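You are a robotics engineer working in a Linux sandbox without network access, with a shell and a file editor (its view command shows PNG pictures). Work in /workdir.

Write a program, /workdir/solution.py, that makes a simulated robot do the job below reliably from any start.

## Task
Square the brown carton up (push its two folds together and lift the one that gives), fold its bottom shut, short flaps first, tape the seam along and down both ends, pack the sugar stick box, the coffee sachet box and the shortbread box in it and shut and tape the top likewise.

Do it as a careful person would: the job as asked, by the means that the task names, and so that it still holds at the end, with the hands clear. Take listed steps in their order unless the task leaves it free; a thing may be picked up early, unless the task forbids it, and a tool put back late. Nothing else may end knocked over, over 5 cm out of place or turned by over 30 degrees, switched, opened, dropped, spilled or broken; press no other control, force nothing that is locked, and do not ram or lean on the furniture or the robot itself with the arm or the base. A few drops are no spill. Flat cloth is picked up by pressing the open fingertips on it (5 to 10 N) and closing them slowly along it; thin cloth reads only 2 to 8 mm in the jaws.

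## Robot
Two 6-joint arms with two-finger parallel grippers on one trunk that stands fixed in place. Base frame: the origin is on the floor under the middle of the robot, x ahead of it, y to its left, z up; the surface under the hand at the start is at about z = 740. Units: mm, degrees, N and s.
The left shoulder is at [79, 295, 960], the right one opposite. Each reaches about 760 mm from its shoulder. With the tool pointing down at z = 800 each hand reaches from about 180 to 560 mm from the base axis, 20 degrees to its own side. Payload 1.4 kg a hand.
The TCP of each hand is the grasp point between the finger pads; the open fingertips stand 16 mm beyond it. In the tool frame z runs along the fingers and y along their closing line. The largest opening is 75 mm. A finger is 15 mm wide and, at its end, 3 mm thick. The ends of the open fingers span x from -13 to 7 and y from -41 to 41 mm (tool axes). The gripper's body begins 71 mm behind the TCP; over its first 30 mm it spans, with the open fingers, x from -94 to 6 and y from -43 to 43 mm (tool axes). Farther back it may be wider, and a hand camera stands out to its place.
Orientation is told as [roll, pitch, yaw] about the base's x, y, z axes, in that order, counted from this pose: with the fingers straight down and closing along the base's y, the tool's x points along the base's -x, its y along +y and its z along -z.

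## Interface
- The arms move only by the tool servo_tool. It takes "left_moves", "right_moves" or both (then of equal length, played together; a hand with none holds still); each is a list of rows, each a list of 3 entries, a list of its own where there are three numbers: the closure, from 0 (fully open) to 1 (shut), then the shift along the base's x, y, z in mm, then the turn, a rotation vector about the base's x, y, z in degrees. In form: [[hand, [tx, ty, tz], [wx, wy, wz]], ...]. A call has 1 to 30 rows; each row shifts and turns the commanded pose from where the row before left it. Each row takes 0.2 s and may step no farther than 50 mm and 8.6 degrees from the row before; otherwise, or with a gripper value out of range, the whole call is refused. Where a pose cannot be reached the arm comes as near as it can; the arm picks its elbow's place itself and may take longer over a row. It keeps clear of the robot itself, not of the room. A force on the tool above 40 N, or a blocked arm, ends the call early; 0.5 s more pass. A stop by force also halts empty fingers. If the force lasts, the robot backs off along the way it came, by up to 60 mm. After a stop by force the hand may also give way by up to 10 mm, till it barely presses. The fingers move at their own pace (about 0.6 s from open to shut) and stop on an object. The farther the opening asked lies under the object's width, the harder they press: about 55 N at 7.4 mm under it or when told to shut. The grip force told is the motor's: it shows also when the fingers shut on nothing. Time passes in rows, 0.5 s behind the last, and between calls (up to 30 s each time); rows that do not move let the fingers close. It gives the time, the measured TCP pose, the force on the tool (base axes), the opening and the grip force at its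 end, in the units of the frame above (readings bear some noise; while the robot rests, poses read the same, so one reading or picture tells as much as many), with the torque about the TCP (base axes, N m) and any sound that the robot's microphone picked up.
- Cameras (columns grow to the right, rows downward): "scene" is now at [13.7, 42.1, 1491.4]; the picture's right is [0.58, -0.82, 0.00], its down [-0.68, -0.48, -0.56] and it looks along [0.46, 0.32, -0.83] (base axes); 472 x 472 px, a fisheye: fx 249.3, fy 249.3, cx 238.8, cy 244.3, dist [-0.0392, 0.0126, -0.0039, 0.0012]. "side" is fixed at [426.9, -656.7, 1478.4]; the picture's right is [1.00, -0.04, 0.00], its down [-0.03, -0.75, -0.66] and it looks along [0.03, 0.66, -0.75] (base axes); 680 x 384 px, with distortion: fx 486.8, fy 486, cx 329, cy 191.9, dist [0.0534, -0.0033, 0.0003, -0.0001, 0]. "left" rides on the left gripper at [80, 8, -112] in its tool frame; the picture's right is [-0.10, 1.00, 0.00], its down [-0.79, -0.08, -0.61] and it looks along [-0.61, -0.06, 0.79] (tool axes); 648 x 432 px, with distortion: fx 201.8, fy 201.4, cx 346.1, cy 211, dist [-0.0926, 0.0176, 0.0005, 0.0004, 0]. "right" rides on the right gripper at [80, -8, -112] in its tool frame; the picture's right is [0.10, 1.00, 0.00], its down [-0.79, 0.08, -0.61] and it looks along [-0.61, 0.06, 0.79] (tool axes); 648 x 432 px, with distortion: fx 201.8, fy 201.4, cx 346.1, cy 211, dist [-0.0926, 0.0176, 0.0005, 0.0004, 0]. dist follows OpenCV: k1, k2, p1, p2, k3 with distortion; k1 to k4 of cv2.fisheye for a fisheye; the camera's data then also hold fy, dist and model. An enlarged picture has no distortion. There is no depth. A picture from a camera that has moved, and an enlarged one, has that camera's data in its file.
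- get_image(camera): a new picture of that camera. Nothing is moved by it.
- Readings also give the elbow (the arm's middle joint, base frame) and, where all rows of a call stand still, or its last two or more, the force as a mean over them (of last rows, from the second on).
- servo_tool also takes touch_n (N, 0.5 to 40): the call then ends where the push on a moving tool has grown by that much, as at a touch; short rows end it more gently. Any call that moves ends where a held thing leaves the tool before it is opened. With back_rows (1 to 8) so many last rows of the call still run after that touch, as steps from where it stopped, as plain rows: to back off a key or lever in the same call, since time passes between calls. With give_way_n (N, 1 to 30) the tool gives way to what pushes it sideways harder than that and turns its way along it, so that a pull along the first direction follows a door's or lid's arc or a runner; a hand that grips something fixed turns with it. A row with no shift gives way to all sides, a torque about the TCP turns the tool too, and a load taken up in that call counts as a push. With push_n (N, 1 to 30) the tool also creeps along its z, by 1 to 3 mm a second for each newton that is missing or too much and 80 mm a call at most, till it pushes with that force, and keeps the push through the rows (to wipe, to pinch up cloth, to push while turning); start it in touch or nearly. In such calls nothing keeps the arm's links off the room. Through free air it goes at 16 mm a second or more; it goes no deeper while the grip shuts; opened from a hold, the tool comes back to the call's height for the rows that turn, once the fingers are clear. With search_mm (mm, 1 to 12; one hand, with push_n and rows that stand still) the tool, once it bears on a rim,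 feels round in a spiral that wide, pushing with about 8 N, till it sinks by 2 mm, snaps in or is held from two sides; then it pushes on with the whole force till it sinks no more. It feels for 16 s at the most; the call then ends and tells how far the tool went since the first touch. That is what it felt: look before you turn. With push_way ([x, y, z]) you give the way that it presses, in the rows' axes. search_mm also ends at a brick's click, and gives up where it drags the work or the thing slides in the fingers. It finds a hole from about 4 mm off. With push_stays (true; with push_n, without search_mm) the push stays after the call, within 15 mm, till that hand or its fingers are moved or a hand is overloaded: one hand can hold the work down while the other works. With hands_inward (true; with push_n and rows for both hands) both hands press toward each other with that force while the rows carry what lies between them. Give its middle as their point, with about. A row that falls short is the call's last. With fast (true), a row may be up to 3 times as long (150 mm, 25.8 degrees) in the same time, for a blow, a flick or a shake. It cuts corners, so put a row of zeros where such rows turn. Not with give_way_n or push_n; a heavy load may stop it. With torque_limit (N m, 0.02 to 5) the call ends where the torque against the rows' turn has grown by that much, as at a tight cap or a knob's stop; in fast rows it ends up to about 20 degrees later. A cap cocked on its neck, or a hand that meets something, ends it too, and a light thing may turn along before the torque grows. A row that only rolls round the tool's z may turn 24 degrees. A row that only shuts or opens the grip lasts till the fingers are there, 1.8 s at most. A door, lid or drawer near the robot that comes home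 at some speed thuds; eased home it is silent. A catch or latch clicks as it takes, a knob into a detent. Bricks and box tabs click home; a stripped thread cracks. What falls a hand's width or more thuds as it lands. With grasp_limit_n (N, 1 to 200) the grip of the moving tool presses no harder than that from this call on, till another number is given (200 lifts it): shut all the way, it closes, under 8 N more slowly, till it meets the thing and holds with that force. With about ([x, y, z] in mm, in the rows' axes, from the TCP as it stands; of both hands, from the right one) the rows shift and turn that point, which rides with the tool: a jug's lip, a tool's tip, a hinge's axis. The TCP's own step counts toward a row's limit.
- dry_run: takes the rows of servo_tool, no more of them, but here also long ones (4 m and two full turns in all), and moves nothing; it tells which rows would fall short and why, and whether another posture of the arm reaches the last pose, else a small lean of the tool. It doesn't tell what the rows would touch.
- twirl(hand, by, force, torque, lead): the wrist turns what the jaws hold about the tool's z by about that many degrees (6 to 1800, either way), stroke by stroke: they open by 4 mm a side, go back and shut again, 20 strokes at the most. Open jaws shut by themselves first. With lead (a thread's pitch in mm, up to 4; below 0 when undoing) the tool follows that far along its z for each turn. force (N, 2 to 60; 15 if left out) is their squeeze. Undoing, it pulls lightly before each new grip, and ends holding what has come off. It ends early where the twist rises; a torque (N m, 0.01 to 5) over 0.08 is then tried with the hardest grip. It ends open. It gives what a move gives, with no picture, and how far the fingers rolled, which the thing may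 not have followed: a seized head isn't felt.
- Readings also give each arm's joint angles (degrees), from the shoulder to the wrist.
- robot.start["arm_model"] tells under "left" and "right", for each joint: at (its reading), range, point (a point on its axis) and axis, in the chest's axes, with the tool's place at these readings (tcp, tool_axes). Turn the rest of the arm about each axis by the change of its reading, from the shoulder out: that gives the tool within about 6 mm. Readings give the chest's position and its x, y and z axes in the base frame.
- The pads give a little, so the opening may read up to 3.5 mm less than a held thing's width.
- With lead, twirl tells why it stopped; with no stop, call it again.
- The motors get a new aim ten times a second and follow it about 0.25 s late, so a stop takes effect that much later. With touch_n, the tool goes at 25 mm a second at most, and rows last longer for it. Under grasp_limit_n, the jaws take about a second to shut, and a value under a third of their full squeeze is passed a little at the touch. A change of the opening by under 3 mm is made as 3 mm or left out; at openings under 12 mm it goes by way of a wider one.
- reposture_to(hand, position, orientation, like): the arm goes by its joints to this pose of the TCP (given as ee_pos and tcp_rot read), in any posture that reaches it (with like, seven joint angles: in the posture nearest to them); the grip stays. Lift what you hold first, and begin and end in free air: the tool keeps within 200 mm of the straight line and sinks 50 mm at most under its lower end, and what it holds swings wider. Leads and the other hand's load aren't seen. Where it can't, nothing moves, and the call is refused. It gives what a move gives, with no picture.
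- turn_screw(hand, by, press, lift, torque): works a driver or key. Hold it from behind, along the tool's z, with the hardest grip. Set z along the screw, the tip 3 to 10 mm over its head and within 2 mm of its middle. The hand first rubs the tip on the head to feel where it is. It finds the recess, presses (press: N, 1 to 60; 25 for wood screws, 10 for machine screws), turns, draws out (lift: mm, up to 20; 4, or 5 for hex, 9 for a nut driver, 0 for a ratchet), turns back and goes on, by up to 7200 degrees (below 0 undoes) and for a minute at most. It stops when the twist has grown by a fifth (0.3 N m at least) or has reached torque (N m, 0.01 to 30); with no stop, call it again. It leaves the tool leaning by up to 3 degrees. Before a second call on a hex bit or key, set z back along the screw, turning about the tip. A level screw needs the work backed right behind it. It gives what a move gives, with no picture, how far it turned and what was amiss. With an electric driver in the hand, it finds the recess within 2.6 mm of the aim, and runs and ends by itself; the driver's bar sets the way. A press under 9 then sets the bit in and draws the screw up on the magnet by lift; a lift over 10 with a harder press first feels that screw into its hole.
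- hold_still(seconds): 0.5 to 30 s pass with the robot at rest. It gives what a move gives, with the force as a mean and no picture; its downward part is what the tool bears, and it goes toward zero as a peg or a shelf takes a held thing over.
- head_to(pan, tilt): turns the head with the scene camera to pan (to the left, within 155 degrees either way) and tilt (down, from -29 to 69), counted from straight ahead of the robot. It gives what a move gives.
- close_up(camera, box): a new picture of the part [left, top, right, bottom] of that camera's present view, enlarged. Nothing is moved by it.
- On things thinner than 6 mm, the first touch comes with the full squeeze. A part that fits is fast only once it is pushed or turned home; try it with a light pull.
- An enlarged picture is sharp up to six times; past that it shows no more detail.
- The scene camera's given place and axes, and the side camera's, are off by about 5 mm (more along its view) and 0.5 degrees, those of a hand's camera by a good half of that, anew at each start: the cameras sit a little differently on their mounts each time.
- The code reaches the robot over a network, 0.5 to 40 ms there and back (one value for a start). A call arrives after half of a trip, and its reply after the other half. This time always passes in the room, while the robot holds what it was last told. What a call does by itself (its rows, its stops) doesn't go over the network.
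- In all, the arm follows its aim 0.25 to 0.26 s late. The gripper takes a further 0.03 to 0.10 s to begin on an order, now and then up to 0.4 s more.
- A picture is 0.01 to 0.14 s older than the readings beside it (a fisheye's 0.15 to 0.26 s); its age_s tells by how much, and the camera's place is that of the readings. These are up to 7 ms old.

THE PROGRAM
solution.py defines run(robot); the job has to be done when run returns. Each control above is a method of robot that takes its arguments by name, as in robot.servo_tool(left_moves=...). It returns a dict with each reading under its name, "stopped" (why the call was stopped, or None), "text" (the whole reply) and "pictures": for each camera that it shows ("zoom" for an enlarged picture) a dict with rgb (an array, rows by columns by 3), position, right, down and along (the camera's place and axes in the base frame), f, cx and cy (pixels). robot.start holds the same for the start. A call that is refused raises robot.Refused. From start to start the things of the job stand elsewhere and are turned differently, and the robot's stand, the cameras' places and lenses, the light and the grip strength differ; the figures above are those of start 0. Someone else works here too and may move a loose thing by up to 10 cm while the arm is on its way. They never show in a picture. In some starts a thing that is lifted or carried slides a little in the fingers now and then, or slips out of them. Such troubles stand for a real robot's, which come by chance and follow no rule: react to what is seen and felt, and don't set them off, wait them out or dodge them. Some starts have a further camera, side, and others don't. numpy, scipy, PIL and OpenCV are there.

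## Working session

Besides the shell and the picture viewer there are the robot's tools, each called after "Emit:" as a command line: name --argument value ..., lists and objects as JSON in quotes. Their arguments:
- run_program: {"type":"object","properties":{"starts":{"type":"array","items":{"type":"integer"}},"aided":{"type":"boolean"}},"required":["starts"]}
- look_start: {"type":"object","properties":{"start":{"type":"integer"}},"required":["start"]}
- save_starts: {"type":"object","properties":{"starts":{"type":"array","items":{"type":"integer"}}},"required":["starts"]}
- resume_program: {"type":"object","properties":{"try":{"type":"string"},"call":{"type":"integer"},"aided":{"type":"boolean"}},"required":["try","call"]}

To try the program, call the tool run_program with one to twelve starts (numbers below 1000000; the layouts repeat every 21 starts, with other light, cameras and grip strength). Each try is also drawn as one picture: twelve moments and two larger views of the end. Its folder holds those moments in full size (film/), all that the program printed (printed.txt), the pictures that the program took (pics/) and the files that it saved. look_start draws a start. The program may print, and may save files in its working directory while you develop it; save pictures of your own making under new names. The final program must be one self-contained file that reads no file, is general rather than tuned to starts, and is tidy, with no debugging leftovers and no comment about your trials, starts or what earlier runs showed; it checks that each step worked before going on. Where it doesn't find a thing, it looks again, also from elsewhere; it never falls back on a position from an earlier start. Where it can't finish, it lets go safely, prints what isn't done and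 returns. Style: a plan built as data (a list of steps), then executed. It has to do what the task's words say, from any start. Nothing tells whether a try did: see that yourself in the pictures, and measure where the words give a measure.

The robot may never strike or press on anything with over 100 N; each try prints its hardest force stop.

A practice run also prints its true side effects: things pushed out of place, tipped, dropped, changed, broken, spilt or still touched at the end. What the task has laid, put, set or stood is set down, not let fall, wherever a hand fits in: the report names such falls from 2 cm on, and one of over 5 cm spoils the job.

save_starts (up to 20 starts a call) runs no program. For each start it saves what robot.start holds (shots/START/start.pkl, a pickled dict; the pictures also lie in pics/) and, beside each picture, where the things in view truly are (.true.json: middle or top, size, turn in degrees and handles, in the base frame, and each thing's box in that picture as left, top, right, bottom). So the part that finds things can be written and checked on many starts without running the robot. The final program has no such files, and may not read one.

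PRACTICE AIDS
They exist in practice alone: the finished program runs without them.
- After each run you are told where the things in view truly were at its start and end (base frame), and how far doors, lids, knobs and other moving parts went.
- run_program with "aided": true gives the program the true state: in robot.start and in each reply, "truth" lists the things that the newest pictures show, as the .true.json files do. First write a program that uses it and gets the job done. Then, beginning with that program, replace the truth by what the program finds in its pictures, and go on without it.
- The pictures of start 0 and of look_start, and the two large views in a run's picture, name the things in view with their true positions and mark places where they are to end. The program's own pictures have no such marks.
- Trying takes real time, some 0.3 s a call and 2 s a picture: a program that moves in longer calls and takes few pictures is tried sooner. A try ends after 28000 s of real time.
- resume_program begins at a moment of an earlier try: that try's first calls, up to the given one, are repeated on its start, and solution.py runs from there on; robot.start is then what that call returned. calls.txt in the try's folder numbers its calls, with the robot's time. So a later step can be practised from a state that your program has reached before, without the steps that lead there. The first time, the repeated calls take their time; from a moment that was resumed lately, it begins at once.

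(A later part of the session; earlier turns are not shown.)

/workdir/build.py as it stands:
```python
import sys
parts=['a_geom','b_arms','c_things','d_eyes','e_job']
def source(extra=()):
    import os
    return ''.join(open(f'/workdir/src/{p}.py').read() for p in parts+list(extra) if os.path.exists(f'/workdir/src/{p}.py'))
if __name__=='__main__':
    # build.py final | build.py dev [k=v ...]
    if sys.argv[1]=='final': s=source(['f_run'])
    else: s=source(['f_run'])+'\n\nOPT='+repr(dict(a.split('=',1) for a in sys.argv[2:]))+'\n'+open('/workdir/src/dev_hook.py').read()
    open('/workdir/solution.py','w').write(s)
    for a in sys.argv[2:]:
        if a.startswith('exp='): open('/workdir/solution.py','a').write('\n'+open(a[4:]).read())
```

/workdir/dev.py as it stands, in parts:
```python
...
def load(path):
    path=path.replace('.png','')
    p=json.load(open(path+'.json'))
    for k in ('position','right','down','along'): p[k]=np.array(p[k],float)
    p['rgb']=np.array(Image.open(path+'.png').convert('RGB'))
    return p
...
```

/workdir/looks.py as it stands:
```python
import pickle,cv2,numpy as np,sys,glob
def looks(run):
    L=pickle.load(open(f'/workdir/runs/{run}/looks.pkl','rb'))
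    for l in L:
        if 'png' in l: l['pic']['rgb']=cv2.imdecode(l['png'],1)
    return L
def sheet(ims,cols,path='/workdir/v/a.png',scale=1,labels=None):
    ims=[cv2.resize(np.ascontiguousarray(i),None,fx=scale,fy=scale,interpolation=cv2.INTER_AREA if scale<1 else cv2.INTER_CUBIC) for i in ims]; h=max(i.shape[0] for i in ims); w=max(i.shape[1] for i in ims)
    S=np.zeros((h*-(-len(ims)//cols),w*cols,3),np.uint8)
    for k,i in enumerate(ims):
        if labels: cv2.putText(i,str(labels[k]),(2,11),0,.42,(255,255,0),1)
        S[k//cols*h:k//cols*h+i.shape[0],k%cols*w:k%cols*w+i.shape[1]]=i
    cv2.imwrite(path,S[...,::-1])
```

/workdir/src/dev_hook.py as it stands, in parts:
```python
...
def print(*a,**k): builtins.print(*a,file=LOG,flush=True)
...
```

```bash
cd /workdir; python3 build.py dev; cat > sm.sh <<'E'
#!/bin/bash
# sm.sh PREFIX : only the unusual lines of the logs
for d in $(ls -d runs/${1}*); do echo "== $d"; grep -E "FAILED|!!|stop|moved|NOT SEEN|Error|line |Not done|packed and|tape the|pack the|tint|tips|TRUE" $d/log.txt | grep -v "^Could\|(448,-95) yaw -45 l86 r86 f90 b90 -> (4[67].,-[78].)" | cut -c1-170 | sed 's/  */ /g;s/\. / /g;s/\.\]/]/g;s/\[ /[/g' | awk '/tint/{m=99;for(i=2;i<=NF;i++){g=$i;gsub(/[^0-9-]/,"",g);if(g+0<m)m=g+0}; printf " tintmin %d\n",m;next}{print}'; done
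E
chmod +x sm.sh
```

```text
(no output)
```

Emit:
run_program --starts '[4,5,6,7,8,9]' --aided true

```text
start 4: the program ran to its end; ended at 1061 s after 533 calls; force stops 0; side effects: none; picture: runs/116_start4/film.png
truly, at the start (base frame, mm): brown carton middle [493.0, -203.0, 742.0], turned -102.0 degrees; sugar stick box middle [353.0, 84.0, 758.0], turned -157.0 degrees; brown carton inside top [449.0, -193.0, 828.0], turned -102.0 degrees; coffee sachet box middle [551.0, 236.0, 760.0], turned 145.0 degrees; shortbread box middle [474.0, 52.0, 757.0], turned -87.0 degrees; brown carton left bottom flap middle [412.0, -149.0, 749.0], turned to 0.0 degrees (shut 90.0, open 0.0); brown carton front bottom flap middle [401.0, -183.0, 742.0], turned to 0.0 degrees (shut 90.0, open 0.0); brown carton back bottom flap middle [365.0, -349.0, 752.0], turned to 0.0 degrees (shut 90.0, open 0.0); brown carton left wall middle [500.0, -168.0, 749.0], turned to 2.0 degrees (shut 90.0, open 0.0); brown carton right bottom flap middle [361.0, -384.0, 745.0], turned to -0.0 degrees (shut 90.0, open 0.0); brown carton back wall middle [457.0, -369.0, 752.0], turned to 178.0 degrees (shut 90.0, open 0.0); brown carton right wall middle [449.0, -403.0, 745.0], turned to 2.0 degrees (shut 90.0, open 0.0); brown carton left top flap middle [588.0, -188.0, 749.0], turned to 0.0 degrees (shut 90.0, open 0.0); brown carton front top flap middle [585.0, -223.0, 742.0], turned to 0.0 degrees (shut 90.0, open 0.0); brown carton back top flap middle [549.0, -389.0, 752.0], turned to 0.0 degrees (shut 90.0, open 0.0)
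truly, at the end (base frame, mm): brown carton middle [404.0, 138.0, 876.0], turned -90.0 degrees; sugar stick box middle [333.0, 121.0, 758.0], turned -129.0 degrees; brown carton inside top [491.0, 138.0, 921.0], turned -90.0 degrees; coffee sachet box middle [569.0, 283.0, 760.0], turned 170.0 degrees; shortbread box middle [610.0, 134.0, 757.0], turned -80.0 degrees; red tape gun middle [461.0, -423.0, 769.0], turned 54.0 degrees; brown carton left wall middle [491.0, 257.0, 876.0], turned to 87.7 degrees (shut 90.0, open 0.0); brown carton left bottom flap middle [489.0, 213.0, 923.0], turned to 90.2 degrees (shut 90.0, open 0.0); brown carton left top flap middle [490.0, 256.0, 786.0], turned to 0.9 degrees (shut 90.0, open 0.0); brown carton front bottom flap middle [447.0, 138.0, 927.0], turned to 90.0 degrees (shut 90.0, open 0.0); brown carton front top flap middle [403.0, 138.0, 783.0], turned to -0.4 degrees (shut 90.0, open 0.0)
truly, parts that move: brown carton left bottom flap turns from 90 (shut) to 0 (open) degrees: 0 at the start, 0 to 148.8 on the way, 90.2 at the end; brown carton front bottom flap turns from 90 (shut) to 0 (open) degrees: 0 at the start, -4.1 to 90.3 on the way, 90 at the end; brown carton back bottom flap turns from 90 (shut) to 0 (open) degrees: 0 at the start, -2.3 to 90.3 on the way, 90.1 at the end; brown carton left wall turns from 90 (shut) to 0 (open) degrees: 2 at the start, 2 to 135 on the way, 87.7 at the end; brown carton right bottom flap turns from 90 (shut) to 0 (open) degrees: -0 at the start, -0 to 94.4 on the way, 89.8 at the end; brown carton back wall turns from 90 (shut) to 0 (open) degrees: 178 at the start, 45 to 178 on the way, 92.3 at the end; brown carton right wall turns from 90 (shut) to 0 (open) degrees: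 2 at the start, 2 to 135 on the way, 87.7 at the end; brown carton left top flap turns from 90 (shut) to 0 (open) degrees: 0 at the start, -1.4 to 2.4 on the way, 0.9 at the end
8 troubles | Not done: hold the bottom shut, take the tape gun  | stops 2

start 5: the program ran to its end; ended at 313 s after 146 calls; force stops 0; side effects: none; picture: runs/116_start5/film.png
truly, at the start (base frame, mm): brown carton middle [473.0, -170.0, 742.0], turned -81.0 degrees; sugar stick box middle [483.0, 202.0, 758.0], turned -169.0 degrees; brown carton inside top [429.0, -177.0, 828.0], turned -81.0 degrees; coffee sachet box middle [754.0, 114.0, 760.0], turned 80.0 degrees; shortbread box middle [615.0, 42.0, 757.0], turned 88.0 degrees; brown carton left bottom flap middle [379.0, -149.0, 749.0], turned to 0.0 degrees (shut 90.0, open 0.0); brown carton front bottom flap middle [381.0, -184.0, 742.0], turned to 0.0 degrees (shut 90.0, open 0.0); brown carton left wall middle [468.0, -136.0, 749.0], turned to 2.0 degrees (shut 90.0, open 0.0); brown carton back bottom flap middle [406.0, -352.0, 752.0], turned to 0.0 degrees (shut 90.0, open 0.0); brown carton back wall middle [499.0, -338.0, 752.0], turned to 178.0 degrees (shut 90.0, open 0.0); brown carton left top flap middle [557.0, -122.0, 749.0], turned to 0.0 degrees (shut 90.0, open 0.0); brown carton front top flap middle [566.0, -157.0, 742.0], turned to 0.0 degrees (shut 90.0, open 0.0); brown carton back top flap middle [591.0, -325.0, 752.0], turned to 0.0 degrees (shut 90.0, open 0.0)
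truly, at the end (base frame, mm): brown carton middle [473.0, -170.0, 742.0], turned -81.0 degrees; sugar stick box middle [483.0, 202.0, 758.0], turned -169.0 degrees; brown carton inside top [429.0, -177.0, 828.0], turned -81.0 degrees; coffee sachet box middle [654.0, 126.0, 767.0], turned 90.0 degrees; shortbread box middle [563.0, 101.0, 757.0], turned 137.0 degrees; brown carton right bottom flap middle [415.0, -386.0, 745.0], turned to -0.0 degrees (shut 90.0, open 0.0); brown carton back bottom flap middle [406.0, -352.0, 752.0], turned to 0.0 degrees (shut 90.0, open 0.0); brown carton back wall middle [499.0, -338.0, 752.0], turned to 178.0 degrees (shut 90.0, open 0.0); brown carton front bottom flap middle [381.0, -184.0, 742.0], turned to 0.0 degrees (shut 90.0, open 0.0); brown carton back top flap middle [591.0, -325.0, 752.0], turned to 0.0 degrees (shut 90.0, open 0.0); brown carton left bottom flap middle [379.0, -149.0, 749.0], turned to 0.0 degrees (shut 90.0, open 0.0)
truly, parts that move: brown carton left bottom flap turns from 90 (shut) to 0 (open) degrees: 0 at the start, 0 to 0 on the way, 0 at the end; brown carton front bottom flap turns from 90 (shut) to 0 (open) degrees: 0 at the start, 0 to 0 on the way, 0 at the end; brown carton left wall turns from 90 (shut) to 0 (open) degrees: 2 at the start, 2 to 2 on the way, 2 at the end; brown carton back bottom flap turns from 90 (shut) to 0 (open) degrees: 0 at the start, 0 to 0 on the way, 0 at the end; brown carton back wall turns from 90 (shut) to 0 (open) degrees: 178 at the start, 178 to 178 on the way, 178 at the end; brown carton left top flap turns from 90 (shut) to 0 (open) degrees: 0 at the start, 0 to 0 on the way, 0 at the end; brown carton front top flap turns from 90 (shut) to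 0 (open) degrees: 0 at the start, 0 to 0 on the way, 0 at the end; brown carton back top flap turns from 90 (shut) to 0 (open) degrees: 0 at the start, 0 to 0 on the way, 0 at the end
4 troubles | Not done: set the goods ready, slide the carton in | stops 0

start 6: the program ran to its end; ended at 1019 s after 442 calls; force stops 0; side effects: none; picture: runs/116_start6/film.png
truly, at the start (base frame, mm): sugar stick box middle [317.0, 215.0, 758.0], turned -178.0 degrees; brown carton inside top [455.0, 9.0, 828.0], turned -123.0 degrees; coffee sachet box middle [440.0, 288.0, 760.0], turned -81.0 degrees; shortbread box middle [564.0, 182.0, 757.0], turned 5.0 degrees; brown carton back bottom flap middle [321.0, -106.0, 752.0], turned to 0.0 degrees (shut 90.0, open 0.0); brown carton right bottom flap middle [305.0, -138.0, 745.0], turned to -0.0 degrees (shut 90.0, open 0.0); brown carton back wall middle [400.0, -157.0, 752.0], turned to 178.0 degrees (shut 90.0, open 0.0); brown carton front bottom flap middle [414.0, 36.0, 742.0], turned to 0.0 degrees (shut 90.0, open 0.0); brown carton right wall middle [381.0, -187.0, 745.0], turned to 2.0 degrees (shut 90.0, open 0.0); brown carton left bottom flap middle [436.0, 64.0, 749.0], turned to 0.0 degrees (shut 90.0, open 0.0); brown carton left wall middle [512.0, 14.0, 749.0], turned to 2.0 degrees (shut 90.0, open 0.0); brown carton back top flap middle [478.0, -209.0, 752.0], turned to 0.0 degrees (shut 90.0, open 0.0); brown carton right top flap middle [456.0, -236.0, 745.0], turned to -0.0 degrees (shut 90.0, open 0.0); brown carton front top flap middle [571.0, -66.0, 742.0], turned to 0.0 degrees (shut 90.0, open 0.0); brown carton left top flap middle [587.0, -35.0, 749.0], turned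 to 0.0 degrees (shut 90.0, open 0.0)
truly, at the end (base frame, mm): sugar stick box middle [490.0, -63.0, 765.0], turned 147.0 degrees; brown carton inside top [442.0, -81.0, 748.0], turned -35.0 degrees; coffee sachet box middle [454.0, -128.0, 767.0], turned -32.0 degrees; shortbread box middle [451.0, -120.0, 803.0], turned -32.0 degrees; red tape gun middle [525.0, -479.0, 769.0], turned 19.0 degrees; brown carton back wall middle [398.0, -156.0, 792.0], turned to 92.3 degrees (shut 90.0, open 0.0); brown carton back top flap middle [423.0, -121.0, 843.0], turned to 90.1 degrees (shut 90.0, open 0.0)
truly, parts that move: brown carton back bottom flap turns from 90 (shut) to 0 (open) degrees: 0 at the start, -2.8 to 90.3 on the way, 90 at the end; brown carton right bottom flap turns from 90 (shut) to 0 (open) degrees: -0 at the start, -0 to 102.1 on the way, 89.7 at the end; brown carton back wall turns from 90 (shut) to 0 (open) degrees: 178 at the start, 45 to 178 on the way, 92.3 at the end; brown carton front bottom flap turns from 90 (shut) to 0 (open) degrees: 0 at the start, -0.8 to 90.3 on the way, 90 at the end; brown carton right wall turns from 90 (shut) to 0 (open) degrees: 2 at the start, 2 to 135 on the way, 87.7 at the end; brown carton left bottom flap turns from 90 (shut) to 0 (open) degrees: 0 at the start, 0 to 152 on the way, 89.7 at the end; brown carton left wall turns from 90 (shut) to 0 (open) degrees: 2 at the start, 2 to 135 on the way, 87.7 at the end; brown carton back top flap turns from 90 (shut) to 0 (open) degrees: 0 at the start, -0.8 to 90.3 on the way, 90.1 at the end
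0 troubles | The carton is packed and taped. | stops 0

start 7: the program ran to its end; ended at 615 s after 283 calls; force stops 0; side effects: none; picture: runs/116_start7/film.png
truly, at the start (base frame, mm): brown carton middle [467.0, -54.0, 742.0], turned -89.0 degrees; sugar stick box middle [324.0, 317.0, 758.0], turned -13.0 degrees; brown carton inside top [422.0, -55.0, 828.0], turned -89.0 degrees; coffee sachet box middle [484.0, 147.0, 760.0], turned -59.0 degrees; shortbread box middle [641.0, 289.0, 757.0], turned -82.0 degrees; brown carton front bottom flap middle [373.0, -55.0, 742.0], turned to 0.0 degrees (shut 90.0, open 0.0); brown carton left bottom flap middle [376.0, -20.0, 749.0], turned to 0.0 degrees (shut 90.0, open 0.0); brown carton back bottom flap middle [376.0, -225.0, 752.0], turned to 0.0 degrees (shut 90.0, open 0.0); brown carton left wall middle [466.0, -19.0, 749.0], turned to 2.0 degrees (shut 90.0, open 0.0); brown carton back wall middle [470.0, -224.0, 752.0], turned to 178.0 degrees (shut 90.0, open 0.0); brown carton left top flap middle [556.0, -17.0, 749.0], turned to 0.0 degrees (shut 90.0, open 0.0); brown carton front top flap middle [561.0, -52.0, 742.0], turned to 0.0 degrees (shut 90.0, open 0.0); brown carton back top flap middle [564.0, -222.0, 752.0], turned to 0.0 degrees (shut 90.0, open 0.0)
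truly, at the end (base frame, mm): brown carton middle [403.0, -164.0, 876.0], turned -32.0 degrees; sugar stick box middle [324.0, 317.0, 758.0], turned -13.0 degrees; brown carton inside top [449.0, -90.0, 921.0], turned -32.0 degrees; coffee sachet box middle [468.0, 155.0, 760.0], turned 1.0 degrees; shortbread box middle [561.0, 318.0, 757.0], turned -69.0 degrees; red tape gun middle [453.0, -428.0, 769.0], turned 56.0 degrees; brown carton front bottom flap middle [426.0, -127.0, 927.0], turned to 90.2 degrees (shut 90.0, open 0.0); brown carton front top flap middle [404.0, -163.0, 783.0], turned to 0.8 degrees (shut 90.0, open 0.0)
truly, parts that move: brown carton front bottom flap turns from 90 (shut) to 0 (open) degrees: 0 at the start, -0.9 to 90.3 on the way, 90.2 at the end; brown carton left bottom flap turns from 90 (shut) to 0 (open) degrees: 0 at the start, 0 to 148.7 on the way, 90.5 at the end; brown carton back bottom flap turns from 90 (shut) to 0 (open) degrees: 0 at the start, -3.9 to 90.3 on the way, 90.2 at the end; brown carton left wall turns from 90 (shut) to 0 (open) degrees: 2 at the start, 2 to 135 on the way, 87.7 at the end; brown carton back wall turns from 90 (shut) to 0 (open) degrees: 178 at the start, 45 to 178 on the way, 92.3 at the end; brown carton left top flap turns from 90 (shut) to 0 (open) degrees: 0 at the start, 0 to 0 on the way, -0 at the end; brown carton front top flap turns from 90 (shut) to 0 (open) degrees: 0 at the start, -1.2 to 6.1 on the way, 0.8 at the end; brown carton back top flap turns from 90 (shut) to 0 (open) degrees: 0 at the start, -0.9 to 2.4 on the way, -0.3 at the end
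4 troubles | Not done: lay the carton down, stand the carton up | stops 0

start 8: the program ran to its end; ended at 643 s after 301 calls; force stops 0; side effects: none; picture: runs/116_start8/film.png
truly, at the start (base frame, mm): brown carton middle [494.0, -222.0, 742.0], turned -95.0 degrees; sugar stick box middle [482.0, 182.0, 758.0], turned 104.0 degrees; brown carton inside top [449.0, -217.0, 828.0], turned -95.0 degrees; coffee sachet box middle [521.0, 38.0, 760.0], turned 155.0 degrees; shortbread box middle [616.0, 170.0, 757.0], turned 24.0 degrees; brown carton left bottom flap middle [408.0, -178.0, 749.0], turned to 0.0 degrees (shut 90.0, open 0.0); brown carton front bottom flap middle [400.0, -213.0, 742.0], turned to 0.0 degrees (shut 90.0, open 0.0); brown carton left wall middle [497.0, -187.0, 749.0], turned to 2.0 degrees (shut 90.0, open 0.0); brown carton back bottom flap middle [384.0, -382.0, 752.0], turned to 0.0 degrees (shut 90.0, open 0.0); brown carton right bottom flap middle [385.0, -417.0, 745.0], turned to -0.0 degrees (shut 90.0, open 0.0); brown carton back wall middle [477.0, -391.0, 752.0], turned to 178.0 degrees (shut 90.0, open 0.0); brown carton left top flap middle [587.0, -195.0, 749.0], turned to 0.0 degrees (shut 90.0, open 0.0); brown carton front top flap middle [587.0, -231.0, 742.0], turned to 0.0 degrees (shut 90.0, open 0.0); brown carton right wall middle [474.0, -426.0, 745.0], turned to 2.0 degrees (shut 90.0, open 0.0); brown carton back top flap middle [571.0, -400.0, 752.0], turned to 0.0 degrees (shut 90.0, open 0.0); brown carton right top flap middle [564.0, -434.0, 745.0], turned to -0.0 degrees (shut 90.0, open 0.0)
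truly, at the end (base frame, mm): brown carton middle [401.0, -166.0, 876.0], turned -31.0 degrees; sugar stick box middle [482.0, 182.0, 758.0], turned 104.0 degrees; brown carton inside top [446.0, -92.0, 921.0], turned -31.0 degrees; coffee sachet box middle [363.0, 173.0, 760.0], turned 90.0 degrees; shortbread box middle [603.0, 235.0, 757.0], turned 17.0 degrees; red tape gun middle [459.0, -429.0, 769.0], turned 54.0 degrees; brown carton front bottom flap middle [423.0, -129.0, 927.0], turned to 90.2 degrees (shut 90.0, open 0.0); brown carton front top flap middle [401.0, -165.0, 783.0], turned to 0.8 degrees (shut 90.0, open 0.0)
truly, parts that move: brown carton left bottom flap turns from 90 (shut) to 0 (open) degrees: 0 at the start, 0 to 143.6 on the way, 89.9 at the end; brown carton front bottom flap turns from 90 (shut) to 0 (open) degrees: 0 at the start, -1.1 to 90.3 on the way, 90.2 at the end; brown carton left wall turns from 90 (shut) to 0 (open) degrees: 2 at the start, 2 to 135 on the way, 87.7 at the end; brown carton back bottom flap turns from 90 (shut) to 0 (open) degrees: 0 at the start, -2.3 to 90.3 on the way, 90.2 at the end; brown carton right bottom flap turns from 90 (shut) to 0 (open) degrees: -0 at the start, -0.3 to 92.9 on the way, 89.9 at the end; brown carton back wall turns from 90 (shut) to 0 (open) degrees: 178 at the start, 45 to 178 on the way, 92.3 at the end; brown carton left top flap turns from 90 (shut) to 0 (open) degrees: 0 at the start, 0 to 0 on the way, 0 at the end; brown carton front top flap turns from 90 (shut) to 0 (open) degrees: 0 at the start, -0.6 to 3.6 on the way, 0.8 at the end
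5 troubles | Not done: lay the carton down, stand the carton up | stops 0

start 9: the program ran to its end; ended at 1120 s after 492 calls; force stops 0; side effects: none; picture: runs/116_start9/film.png
truly, at the start (base frame, mm): brown carton middle [349.0, -172.0, 742.0], turned -77.0 degrees; sugar stick box middle [351.0, 130.0, 758.0], turned 121.0 degrees; brown carton inside top [305.0, -182.0, 828.0], turned -77.0 degrees; coffee sachet box middle [514.0, 32.0, 760.0], turned 95.0 degrees; shortbread box middle [654.0, 10.0, 757.0], turned -157.0 degrees; brown carton left wall middle [341.0, -138.0, 749.0], turned to 2.0 degrees (shut 90.0, open 0.0); brown carton front bottom flap middle [257.0, -193.0, 742.0], turned to 0.0 degrees (shut 90.0, open 0.0); brown carton left bottom flap middle [253.0, -158.0, 749.0], turned to 0.0 degrees (shut 90.0, open 0.0); brown carton back wall middle [386.0, -338.0, 752.0], turned to 178.0 degrees (shut 90.0, open 0.0); brown carton back bottom flap middle [294.0, -358.0, 752.0], turned to 0.0 degrees (shut 90.0, open 0.0); brown carton front top flap middle [440.0, -152.0, 742.0], turned to 0.0 degrees (shut 90.0, open 0.0); brown carton left top flap middle [429.0, -118.0, 749.0], turned to 0.0 degrees (shut 90.0, open 0.0); brown carton right wall middle [394.0, -372.0, 745.0], turned to 2.0 degrees (shut 90.0, open 0.0); brown carton back top flap middle [478.0, -317.0, 752.0], turned to 0.0 degrees (shut 90.0, open 0.0); brown carton right bottom flap middle [306.0, -392.0, 745.0], turned to -0.0 degrees (shut 90.0, open 0.0); brown carton right top flap middle [481.0, -353.0, 745.0], turned to -0.0 degrees (shut 90.0, open 0.0)
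truly, at the end (base frame, mm): brown carton middle [494.0, -5.0, 792.0], turned -35.0 degrees; sugar stick box middle [496.0, -58.0, 765.0], turned 143.0 degrees; brown carton inside top [444.0, -76.0, 748.0], turned -35.0 degrees; coffee sachet box middle [463.0, -121.0, 767.0], turned 144.0 degrees; shortbread box middle [459.0, -115.0, 804.0], turned 144.0 degrees; red tape gun middle [559.0, -589.0, 769.0], turned 22.0 degrees; brown carton back wall middle [399.0, -151.0, 792.0], turned to 92.2 degrees (shut 90.0, open 0.0)
truly, parts that move: brown carton left wall turns from 90 (shut) to 0 (open) degrees: 2 at the start, 2 to 135 on the way, 87.8 at the end; brown carton front bottom flap turns from 90 (shut) to 0 (open) degrees: 0 at the start, -4 to 90.3 on the way, 90 at the end; brown carton left bottom flap turns from 90 (shut) to 0 (open) degrees: 0 at the start, 0 to 152.3 on the way, 89.7 at the end; brown carton back wall turns from 90 (shut) to 0 (open) degrees: 178 at the start, 45 to 178 on the way, 92.2 at the end; brown carton back bottom flap turns from 90 (shut) to 0 (open) degrees: 0 at the start, -1.8 to 90.3 on the way, 90 at the end; brown carton front top flap turns from 90 (shut) to 0 (open) degrees: 0 at the start, -2.3 to 90.3 on the way, 90.2 at the end; brown carton left top flap turns from 90 (shut) to 0 (open) degrees: 0 at the start, 0 to 153.6 on the way, 93.4 at the end; brown carton right wall turns from 90 (shut) to 0 (open) degrees: 2 at the start, 2 to 135 on the way, 87.8 at the end
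0 troubles | The carton is packed and taped. | stops 0
```

```bash
cd /workdir; ./sm.sh 116
```

```text
== runs/116_start4
 tips 7.4 9.2
11 #238 t=522 tape the bottom: (434,-90) yaw -38 l90 r90 f90 b90 rrrrrrrrrrrrrrrr snap
 tintmin 11
FAILED see that the bottom is taped: 30 mm of the seam are bare | 245 (434,-90) yaw -38 l90 r90 f90 b90
 tips 4.8 4.9
 stop 311 a pose was out of reach
 !! 312 ['tape_seam:1587', 'f:1866'] a pose was out of reach
FAILED tape the bottom: a pose was out of reach | 312 (439,-86) yaw -38 l90 r90 f90 b90
 see 326 carton moved (436,-88) yaw -38 l86 r86 f90 b90 -> (481,13) yaw -66 l86 r86 f90 b90
 tips -3.8 -1.6
 see 361 carton (496,21) yaw -65 l86 r86 f90 b90 TRUE (508,24) yaw -65 dz -5 l90 r90 f90 b90
FAILED tape the bottom: the left hand cannot reach [550 89 943] | 380 (508,23) yaw -66 dz -5 l90 r90 f90 b90
 stop 389 a pose was out of reach
 !! 390 ['leave_gun:1429', 'rest_gun:1610'] a pose was out of reach
 tips -0.9 3.2
 see 422 carton (509,21) yaw -68 l86 r86 f90 b90 TRUE (520,20) yaw -68 dz -5 l90 r90 f90 b90
FAILED tape the bottom: the left hand cannot reach [566 86 943] | 439 (520,20) yaw -68 dz -5 l90 r90 f90 b90
 see 454 carton moved (509,21) yaw -68 l86 r86 f90 b90 -> (479,121) yaw -91 l86 r86 f90 b90
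FAILED hold the bottom shut: the left hand cannot reach [528 206 1006] | 464 (490,127) yaw -90 dz -3 l90 r90 f90 b90
FAILED hold the bottom shut: the left hand cannot reach [526 207 1006] | 483 (490,129) yaw -90 dz -3 l90 r90 f90 b90
FAILED hold the bottom shut: the left hand cannot reach [529 209 1006] | 503 (494,132) yaw -90 l90 r90 f90 b90
FAILED hold the bottom shut: the left hand cannot reach [532 212 1006] | 523 (496,135) yaw -90 dz -3 l90 r90 f90 b90
Not done: hold the bottom shut, take the tape gun to the bottom, tape the bottom, lay the tape gun beside the bottom, see that the bottom is taped, lay the carton down, s
== runs/116_start5
 see 21 goods sho moved [-109.4 29.4]
 see 96 goods cof [6.1 0.4 2.4] cof moved [-35.8 3 ]
 see 106 goods cof [7.7 1.8 1.5] cof moved [-46.1 5 ]
FAILED set the goods ready: the coffee sachet box is out of reach | 107 (486,-254) yaw -81 tip 90 al 2 
FAILED set the goods ready: the coffee sachet box is out of reach | 117 (486,-254) yaw -81 tip 90 al 2 
FAILED set the goods ready: the coffee sachet box is out of reach | 127 (486,-254) yaw -81 tip 90 al 2 
FAILED set the goods ready: the coffee sachet box is out of reach | 137 (486,-254) yaw -81 tip 90 al 2 
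Not done: set the goods ready, slide the carton into place, square the carton up, stand the carton bottom up, lay the tape gun ready, fold the left bottom flap, fold the 
== runs/116_start6
 tips 3.4 3.5
11 #207 t=473 tape the bottom: (440,-89) yaw -34 l92 r90 f90 b90 rrrrrrrrrrrrrrrrrr snap
 tintmin 34
16 #256 t=607 pack the sugar stick box: (444,-76) yaw -41 [27.5 42.9 -27.8] yaw 2 tilt 3 
17 #273 t=648 pack the coffee sachet box: (444,-76) yaw -41 [37.6 -32.2 -25.8] yaw 2 tilt 0 
18 #290 t=688 pack the shortbread box: (444,-76) yaw -41 [30.8 -27.5 11.2] yaw 2 tilt 4 
 tips 4.1 4.1
25 #424 t=982 tape the top: (444,-83) yaw -35 l92 r90 f90 b90 rrrrrrrrrrrrrrrrrr snapr snap
 tintmin 27
The carton is packed and taped.
== runs/116_start7
 see 15 goods cof [4.1 -14.2 -0.5] cof moved [-12.3 46.6]
 see 17 goods cof moved [-9.6 32.9]
 see 37 goods sho moved [-79.1 29 ]
 tips 6.6 6.6
11 #227 t=506 tape the bottom: (452,-92) yaw -31 l90 r90 f90 b90 rrrrrrrrrrrrrrrrr snap
 tintmin 36
FAILED lay the carton down: the right hand cannot reach [573 -234 868] | 238 (452,-92) yaw -31 l90 r90 f90 b90
FAILED lay the carton down: the right hand cannot reach [572 -235 868] | 250 (452,-92) yaw -31 l90 r90 f90 b90
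FAILED lay the carton down: the right hand cannot reach [572 -235 868] | 262 (452,-92) yaw -31 l90 r90 f90 b90
FAILED lay the carton down: the right hand cannot reach [573 -234 868] | 274 (452,-92) yaw -31 l90 r90 f90 b90
Not done: lay the carton down, stand the carton upright, pack the sugar stick box, pack the coffee sachet box, pack the shortbread box, lay the tape gun ready, fold the l
== runs/116_start8
FAILED set the goods ready: the left hand has not got the shortbread box | 31 (486,-306) yaw -96 tip 90 al 2 
 see 40 goods sho moved [-13.9 66 ]
 tips -2.0 -1.1
11 #245 t=533 tape the bottom: (449,-94) yaw -31 l90 r90 f90 b90 rrrrrrrrrrrrrrrrrr snap
 tintmin 39
FAILED lay the carton down: the right hand cannot reach [568 -235 868] | 256 (449,-94) yaw -31 l90 r90 f90 b90
FAILED lay the carton down: the right hand cannot reach [568 -235 868] | 268 (449,-94) yaw -31 l90 r90 f90 b90
FAILED lay the carton down: the right hand cannot reach [568 -235 868] | 280 (449,-94) yaw -31 l90 r90 f90 b90
FAILED lay the carton down: the right hand cannot reach [569 -234 868] | 292 (449,-94) yaw -31 l90 r90 f90 b90
Not done: lay the carton down, stand the carton upright, pack the sugar stick box, pack the coffee sachet box, pack the shortbread box, lay the tape gun ready, fold the l
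== runs/116_start9
 see 48 goods cof moved [-30.4 26.4] sho moved [-137.7 31.7]
 see 56 goods sho moved [-44.6 -1.1]
 tips 5.0 6.2
11 #260 t=583 tape the bottom: (453,-85) yaw -33 l93 r90 f90 b90 rrrrrrrrrrrrrrr snap
 tintmin 32
16 #309 t=714 pack the sugar stick box: (447,-62) yaw -44 [30.6 43.2 -27.8] yaw -1 tilt 3 
17 #326 t=754 pack the coffee sachet box: (447,-62) yaw -44 [42.6 -27.1 -25.8] yaw -0 tilt 0 
18 #343 t=793 pack the shortbread box: (447,-62) yaw -44 [38.4 -24.2 11.2] yaw -0 tilt 0 
 tips 4.4 6.4
25 #474 t=1080 tape the top: (446,-78) yaw -35 l93 r90 f90 b90 rrrrrrrrrrrrrrrr snapr snap
 tintmin 23
The carton is packed and taped.
```

```bash
cd /workdir; cat > tp2.py <<'E'
import sys,glob,re
for r in sys.argv[1:]:
  for f in sorted(glob.glob(f'runs/{r}*/track.txt')):
    cur=''; 
    for l in list(open(f))+['0 x y']:
        w=l.split()
        if 'tape_seam' in w[2]:
            h=l.split('heard:')[1] if 'heard:' in l else ''
            t='r'*h.count('rip')+'S'*h.count('snap')
            cur+=('' if 'bring' in w[2] and not t else (t or '-')+' ') if w[1]=='servo' else '| '
            last=w[0]
        elif cur and w[1]=='servo': print(f.split('/')[1],last,cur); cur=''
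E
python3 tp2.py 116; grep tint runs/116_start4/log.txt runs/116_start9/log.txt| cut -d: -f2 | sed 's/\. */ /g'
```

```text
116_start4 237 r - r - r - r rr - rrrr rrr r - r r S - - 
116_start4 312 - r r - r r - r rr - - 
116_start4 380 - r rr r - - r rr 
116_start4 439 r r r - r - r rr 
116_start6 206 r r r r - - r rr - rrrr rrr r r r r S - - 
116_start6 423 r r r r - - r rr - rrrr rrr r r r r rSS - - 
116_start7 226 - r r r - - r rr - rrrr rrr r r r r S - - 
116_start8 244 r r r r - - r rr - rrrr rrr r r r r S - - 
116_start9 259 - - - r - - r rr - rrrr rrr r r r r S - - 
116_start9 473 r - - r - - r rr - rrrr rrr r r r rrS S - - 
   tint [48 48 48 47 48 48 47 47 47 46 46 47 46 46 47 46 46 48 48 49 50 50 52 29 11 11 14 16 ]
   tint [47 46 47 45 46 46 46 46 46 45 45 46 46 46 46 46 46 47 48 48 50 50 51 39 33 32 32 32 ]
   tint [47 46 46 46 46 46 46 46 46 46 45 45 45 45 46 46 46 48 47 47 49 48 49 28 26 25 25 23 ]
```

```bash
cd /workdir; cat v/l1.py; cat v/tp.py | head -30; python3 - <<'E'
import pickle,cv2,numpy as np
from looks import sheet
ims=[];lab=[]
for r in ('116_start4','116_start9','116_start6'):
    L=pickle.load(open(f'runs/{r}/looks.pkl','rb'))
    for l in L:
        if l['kind']=='bare_seam':
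            i=cv2.imdecode(l['png'],1); print(i.shape); ims.append(cv2.resize(i,None,fx=420/max(i.shape),fy=420/max(i.shape))); lab.append(f"{r} {l['n']}")
sheet(ims,3,labels=lab)
E
```

```text
"""l1.py RUN:n:n,RUN:n  show recorded looks (first look at or after n)"""
import sys; sys.path.insert(0,'/workdir')
from vis import *
I=[];B=[]
for r in sys.argv[1].split(','):
    r,*ns=r.split(':'); L=looks(r)
    for n in ns:
        l=next(l for l in L if l['n']>=int(n)); I.append(l['pic']['rgb']); B.append(f"{r[-2:]}:{l['n']}")
sheet(I,min(len(I),4),scale=float(sys.argv[2]) if len(sys.argv)>2 else .8,labels=B)
"""tape colour along its path in recorded looks"""
import sys; sys.path.insert(0,'/workdir'); sys.path.insert(0,'/workdir/v')
from e1 import *
import glob
for r in sys.argv[1:]:
  for d in sorted(glob.glob(f'/workdir/runs/{r}*/looks.pkl')):
    L=withtruth(looks(d.split('/')[-2])); b=Body(Fake()); e=Rec(b); e.views=[]
    l=next((l for l in L if l['kind']=='carton' and 'lay the carton' in l['step']),None)
    if l is None: continue
    e.queue=[l]; e.mount,e.wood=l['mount'],l['wood']; c=e.carton(l['g'],False); v=e.v
    T=v.tone@unit([.19,.43]); ns=np.arange(-10,11,2.)
    def band(f): return np.median(v.sample(T,np.array([[f(n) for n in ns]])))-np.median(v.sample(T,np.array([[f(n+s) for n in ns for s in (-55,55)]])))
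    print(d.split('/')[-2],'top',[round(100*band(lambda n:c.on_top(u,n))) for u in range(110,-111,-20)],'wall',[round(100*band(lambda n:c.on_top(-123.5,n,-h))) for h in range(10,100,10)])
(472, 472, 3)
(472, 472, 3)
(472, 472, 3)
(472, 472, 3)
(472, 472, 3)
```

View /workdir/v/a.png

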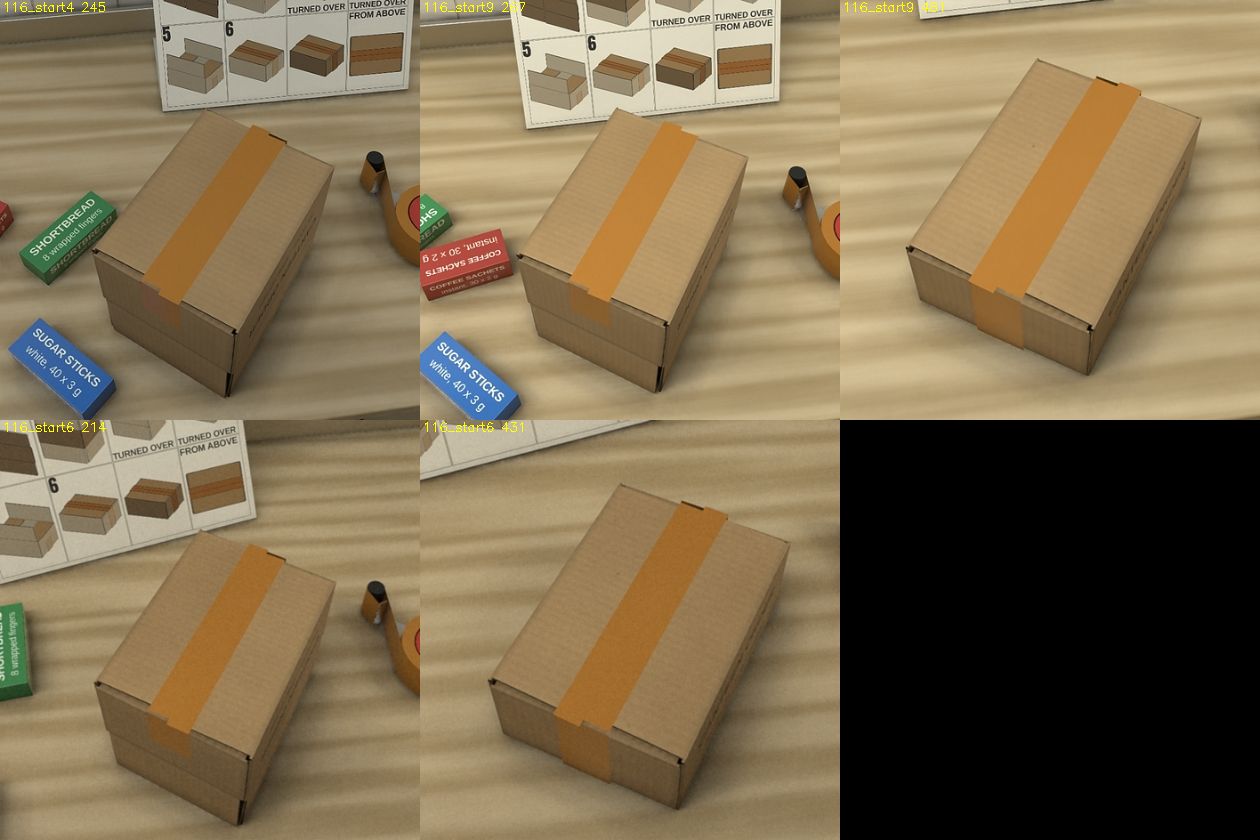

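```bash
cd /workdir; python3 - <<'E'
import cv2,numpy as np
from looks import sheet
ims=[cv2.imread(f'runs/{r}/film.png')[600:,640:,::-1] for r in ('116_start9','116_start6')]
sheet(ims,2)
E
ls runs/116_start9/pics | tail -8; grep -n "" runs/116_start9/track.txt | sed -n 228,262p | cut -c1-200 | sed 's/sug.*| l/l/'
```

```text
537_zoom.json
537_zoom.png
539_zoom.json
539_zoom.png
546_zoom.json
546_zoom.png
547_zoom.json
547_zoom.png
228:228 close look<look<roller | (446,-82) yaw -36 l93 r90 f90 b89 | red[504,-173,1090]-40 l[374,-26,948]50 r[479,-162,1128]22
229:229 servo lift_gun | (446,-82) yaw -36 l93 r90 f90 b90 | red[677,-233,989]143 l[374,-26,948]50 r[668,-236,1037]22
230:230 servo draw<bring_roller<tape_seam | (446,-82) yaw -36 l93 r90 f90 b90 | red[662,-225,970]143 l[374,-26,948]50 r[652,-225,1019]22
231:231 servo draw<bring_roller<tape_seam | (446,-82) yaw -36 l93 r90 f90 b90 | red[661,-224,971]143 l[374,-26,948]50 r[652,-225,1019]22
232:232 servo draw<bring_roller<tape_seam | (446,-82) yaw -36 l93 r90 f90 b90 | red[664,-224,981]142 l[374,-26,948]50 r[654,-224,1029]22
233:233 servo draw<bring_roller<tape_seam | (446,-82) yaw -36 l93 r90 f90 b90 | red[663,-224,976]143 l[374,-26,948]50 r[654,-224,1024]22
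234:234 servo draw<bring_roller<tape_seam | (446,-82) yaw -36 l93 r90 f90 b90 | red[660,-221,980]143 l[374,-26,948]50 r[650,-222,1028]22
235:235 servo draw<tape_seam | (446,-82) yaw -36 l93 r90 f90 b90 | red[649,-211,989]143 l[374,-26,948]50 r[639,-210,1037]22
236:236 servo draw<tape_seam | (446,-82) yaw -36 l93 r90 f90 b90 | red[645,-210,1005]141 l[374,-26,948]50 r[634,-209,1052]22
237:237 servo draw<tape_seam | (446,-82) yaw -36 l93 r90 f90 b90 | red[644,-211,1026]141 l[374,-26,948]50 r[633,-209,1074]22
238:238 servo tape_seam | (446,-82) yaw -36 l93 r90 f90 b90 | red[617,-191,1062]146 l[374,-26,948]50 r[612,-194,1109]22 heard: rip
239:239 servo draw<bring_roller<tape_seam | (446,-82) yaw -36 l93 r90 f90 b90 | red[523,-142,1097]-39 l[374,-26,948]50 r[497,-128,1136]22
240:240 servo draw<bring_roller<tape_seam | (446,-82) yaw -36 l93 r90 f90 b90 | red[527,-140,1101]-38 l[374,-26,948]50 r[501,-126,1140]22
241:241 servo draw<tape_seam | (446,-82) yaw -36 l93 r90 f90 b90 | red[532,-139,1091]-38 l[374,-26,948]51 r[504,-125,1126]22
242:242 servo draw<tape_seam | (446,-82) yaw -36 l93 r90 f90 b90 | red[536,-140,1090]-36 l[374,-26,948]50 r[509,-128,1126]22
243:243 servo draw<tape_seam | (446,-82) yaw -36 l93 r90 f90 b90 | red[504,-120,1090]-37 l[374,-26,948]51 r[474,-104,1125]22 heard: rip
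244:244 servo draw<tape_seam | (446,-82) yaw -36 l93 r90 f90 b90 | red[464,-94,1090]-38 l[374,-26,948]51 r[434,-76,1122]22 heard: rip, ri
245:245 servo tape_seam | (446,-82) yaw -36 l93 r90 f90 b90 | red[464,-94,1090]-38 l[461,10,945]0 r[433,-76,1122]22
246:246 close look<look<carton | (446,-82) yaw -36 l93 r90 f90 b90 | red[464,-94,1090]-38 l[461,10,945]0 r[433,-76,1122]22
247:247 servo draw<tape_seam | (446,-82) yaw -36 l93 r90 f90 b90 | red[380,-36,1083]-39 l[461,10,945]0 r[345,-14,1110]22 heard: rip, rip,
248:248 servo draw<tape_seam | (446,-82) yaw -36 l93 r90 f90 b90 | red[301,17,1069]-37 l[461,10,945]0 r[264,40,1088]22 heard: rip, rip, r
249:249 servo draw<tape_seam | (446,-82) yaw -36 l93 r90 f90 b90 | red[284,29,1065]-37 l[461,10,945]0 r[246,52,1082]22 heard: rip
250:250 servo draw<bring_roller<tape_seam | (446,-82) yaw -36 l93 r90 f90 b90 | red[246,60,1067]-35 l[461,10,945]0 r[208,81,1082]22
251:251 servo draw<bring_roller<tape_seam | (446,-82) yaw -36 l93 r90 f90 b90 | red[246,60,1068]-35 l[461,10,945]0 r[208,81,1083]22
252:252 servo draw<bring_roller<tape_seam | (446,-82) yaw -36 l93 r90 f90 b90 | red[245,56,1066]-35 l[461,10,945]0 r[208,77,1082]22
253:253 servo draw<bring_roller<tape_seam | (446,-82) yaw -36 l93 r90 f90 b90 | red[243,54,1034]-35 l[461,10,945]0 r[205,75,1048]22
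254:254 servo draw<tape_seam | (448,-83) yaw -35 l93 r90 f90 b90 | red[252,48,1032]-35 l[463,9,945]0 r[217,67,1044]22 heard: rip
255:255 servo draw<tape_seam | (453,-84) yaw -33 l93 r90 f90 b90 | red[260,46,1013]-34 l[465,8,945]0 r[224,65,1025]22 heard: rip
256:256 servo draw<tape_seam | (453,-85) yaw -33 l93 r90 f90 b90 | red[261,45,993]-33 l[465,8,945]0 r[224,64,1005]22 heard: rip
257:257 servo tape_seam | (453,-85) yaw -33 l93 r90 f90 b90 | red[297,19,1007]-34 l[465,8,945]0 r[264,38,1034]22 heard: snap
258:258 servo draw<tape_seam | (453,-85) yaw -33 l93 r90 f90 b90 | red[278,28,1004]-37 l[465,8,945]0 r[242,50,1031]22
259:259 servo tape_seam | (453,-85) yaw -33 l93 r90 f90 b90 | red[278,28,1004]-37 l[457,98,976]0 r[242,50,1032]22
260:260 servo travel<travel<park | (453,-85) yaw -33 l93 r90 f90 b90 | red[278,28,1004]-37 l[265,520,980]75 r[242,50,1032]22
261:261 servo travel<travel<rest_gun | (453,-85) yaw -33 l93 r90 f90 b90 | red[446,-113,1093]111 l[266,520,980]75 r[461,-129,1136]22
262:262 servo travel<travel<rest_gun | (453,-85) yaw -33 l93 r90 f90 b90 | red[453,-425,858]57 l[265,520,979]75 r[449,-470,864]22
```

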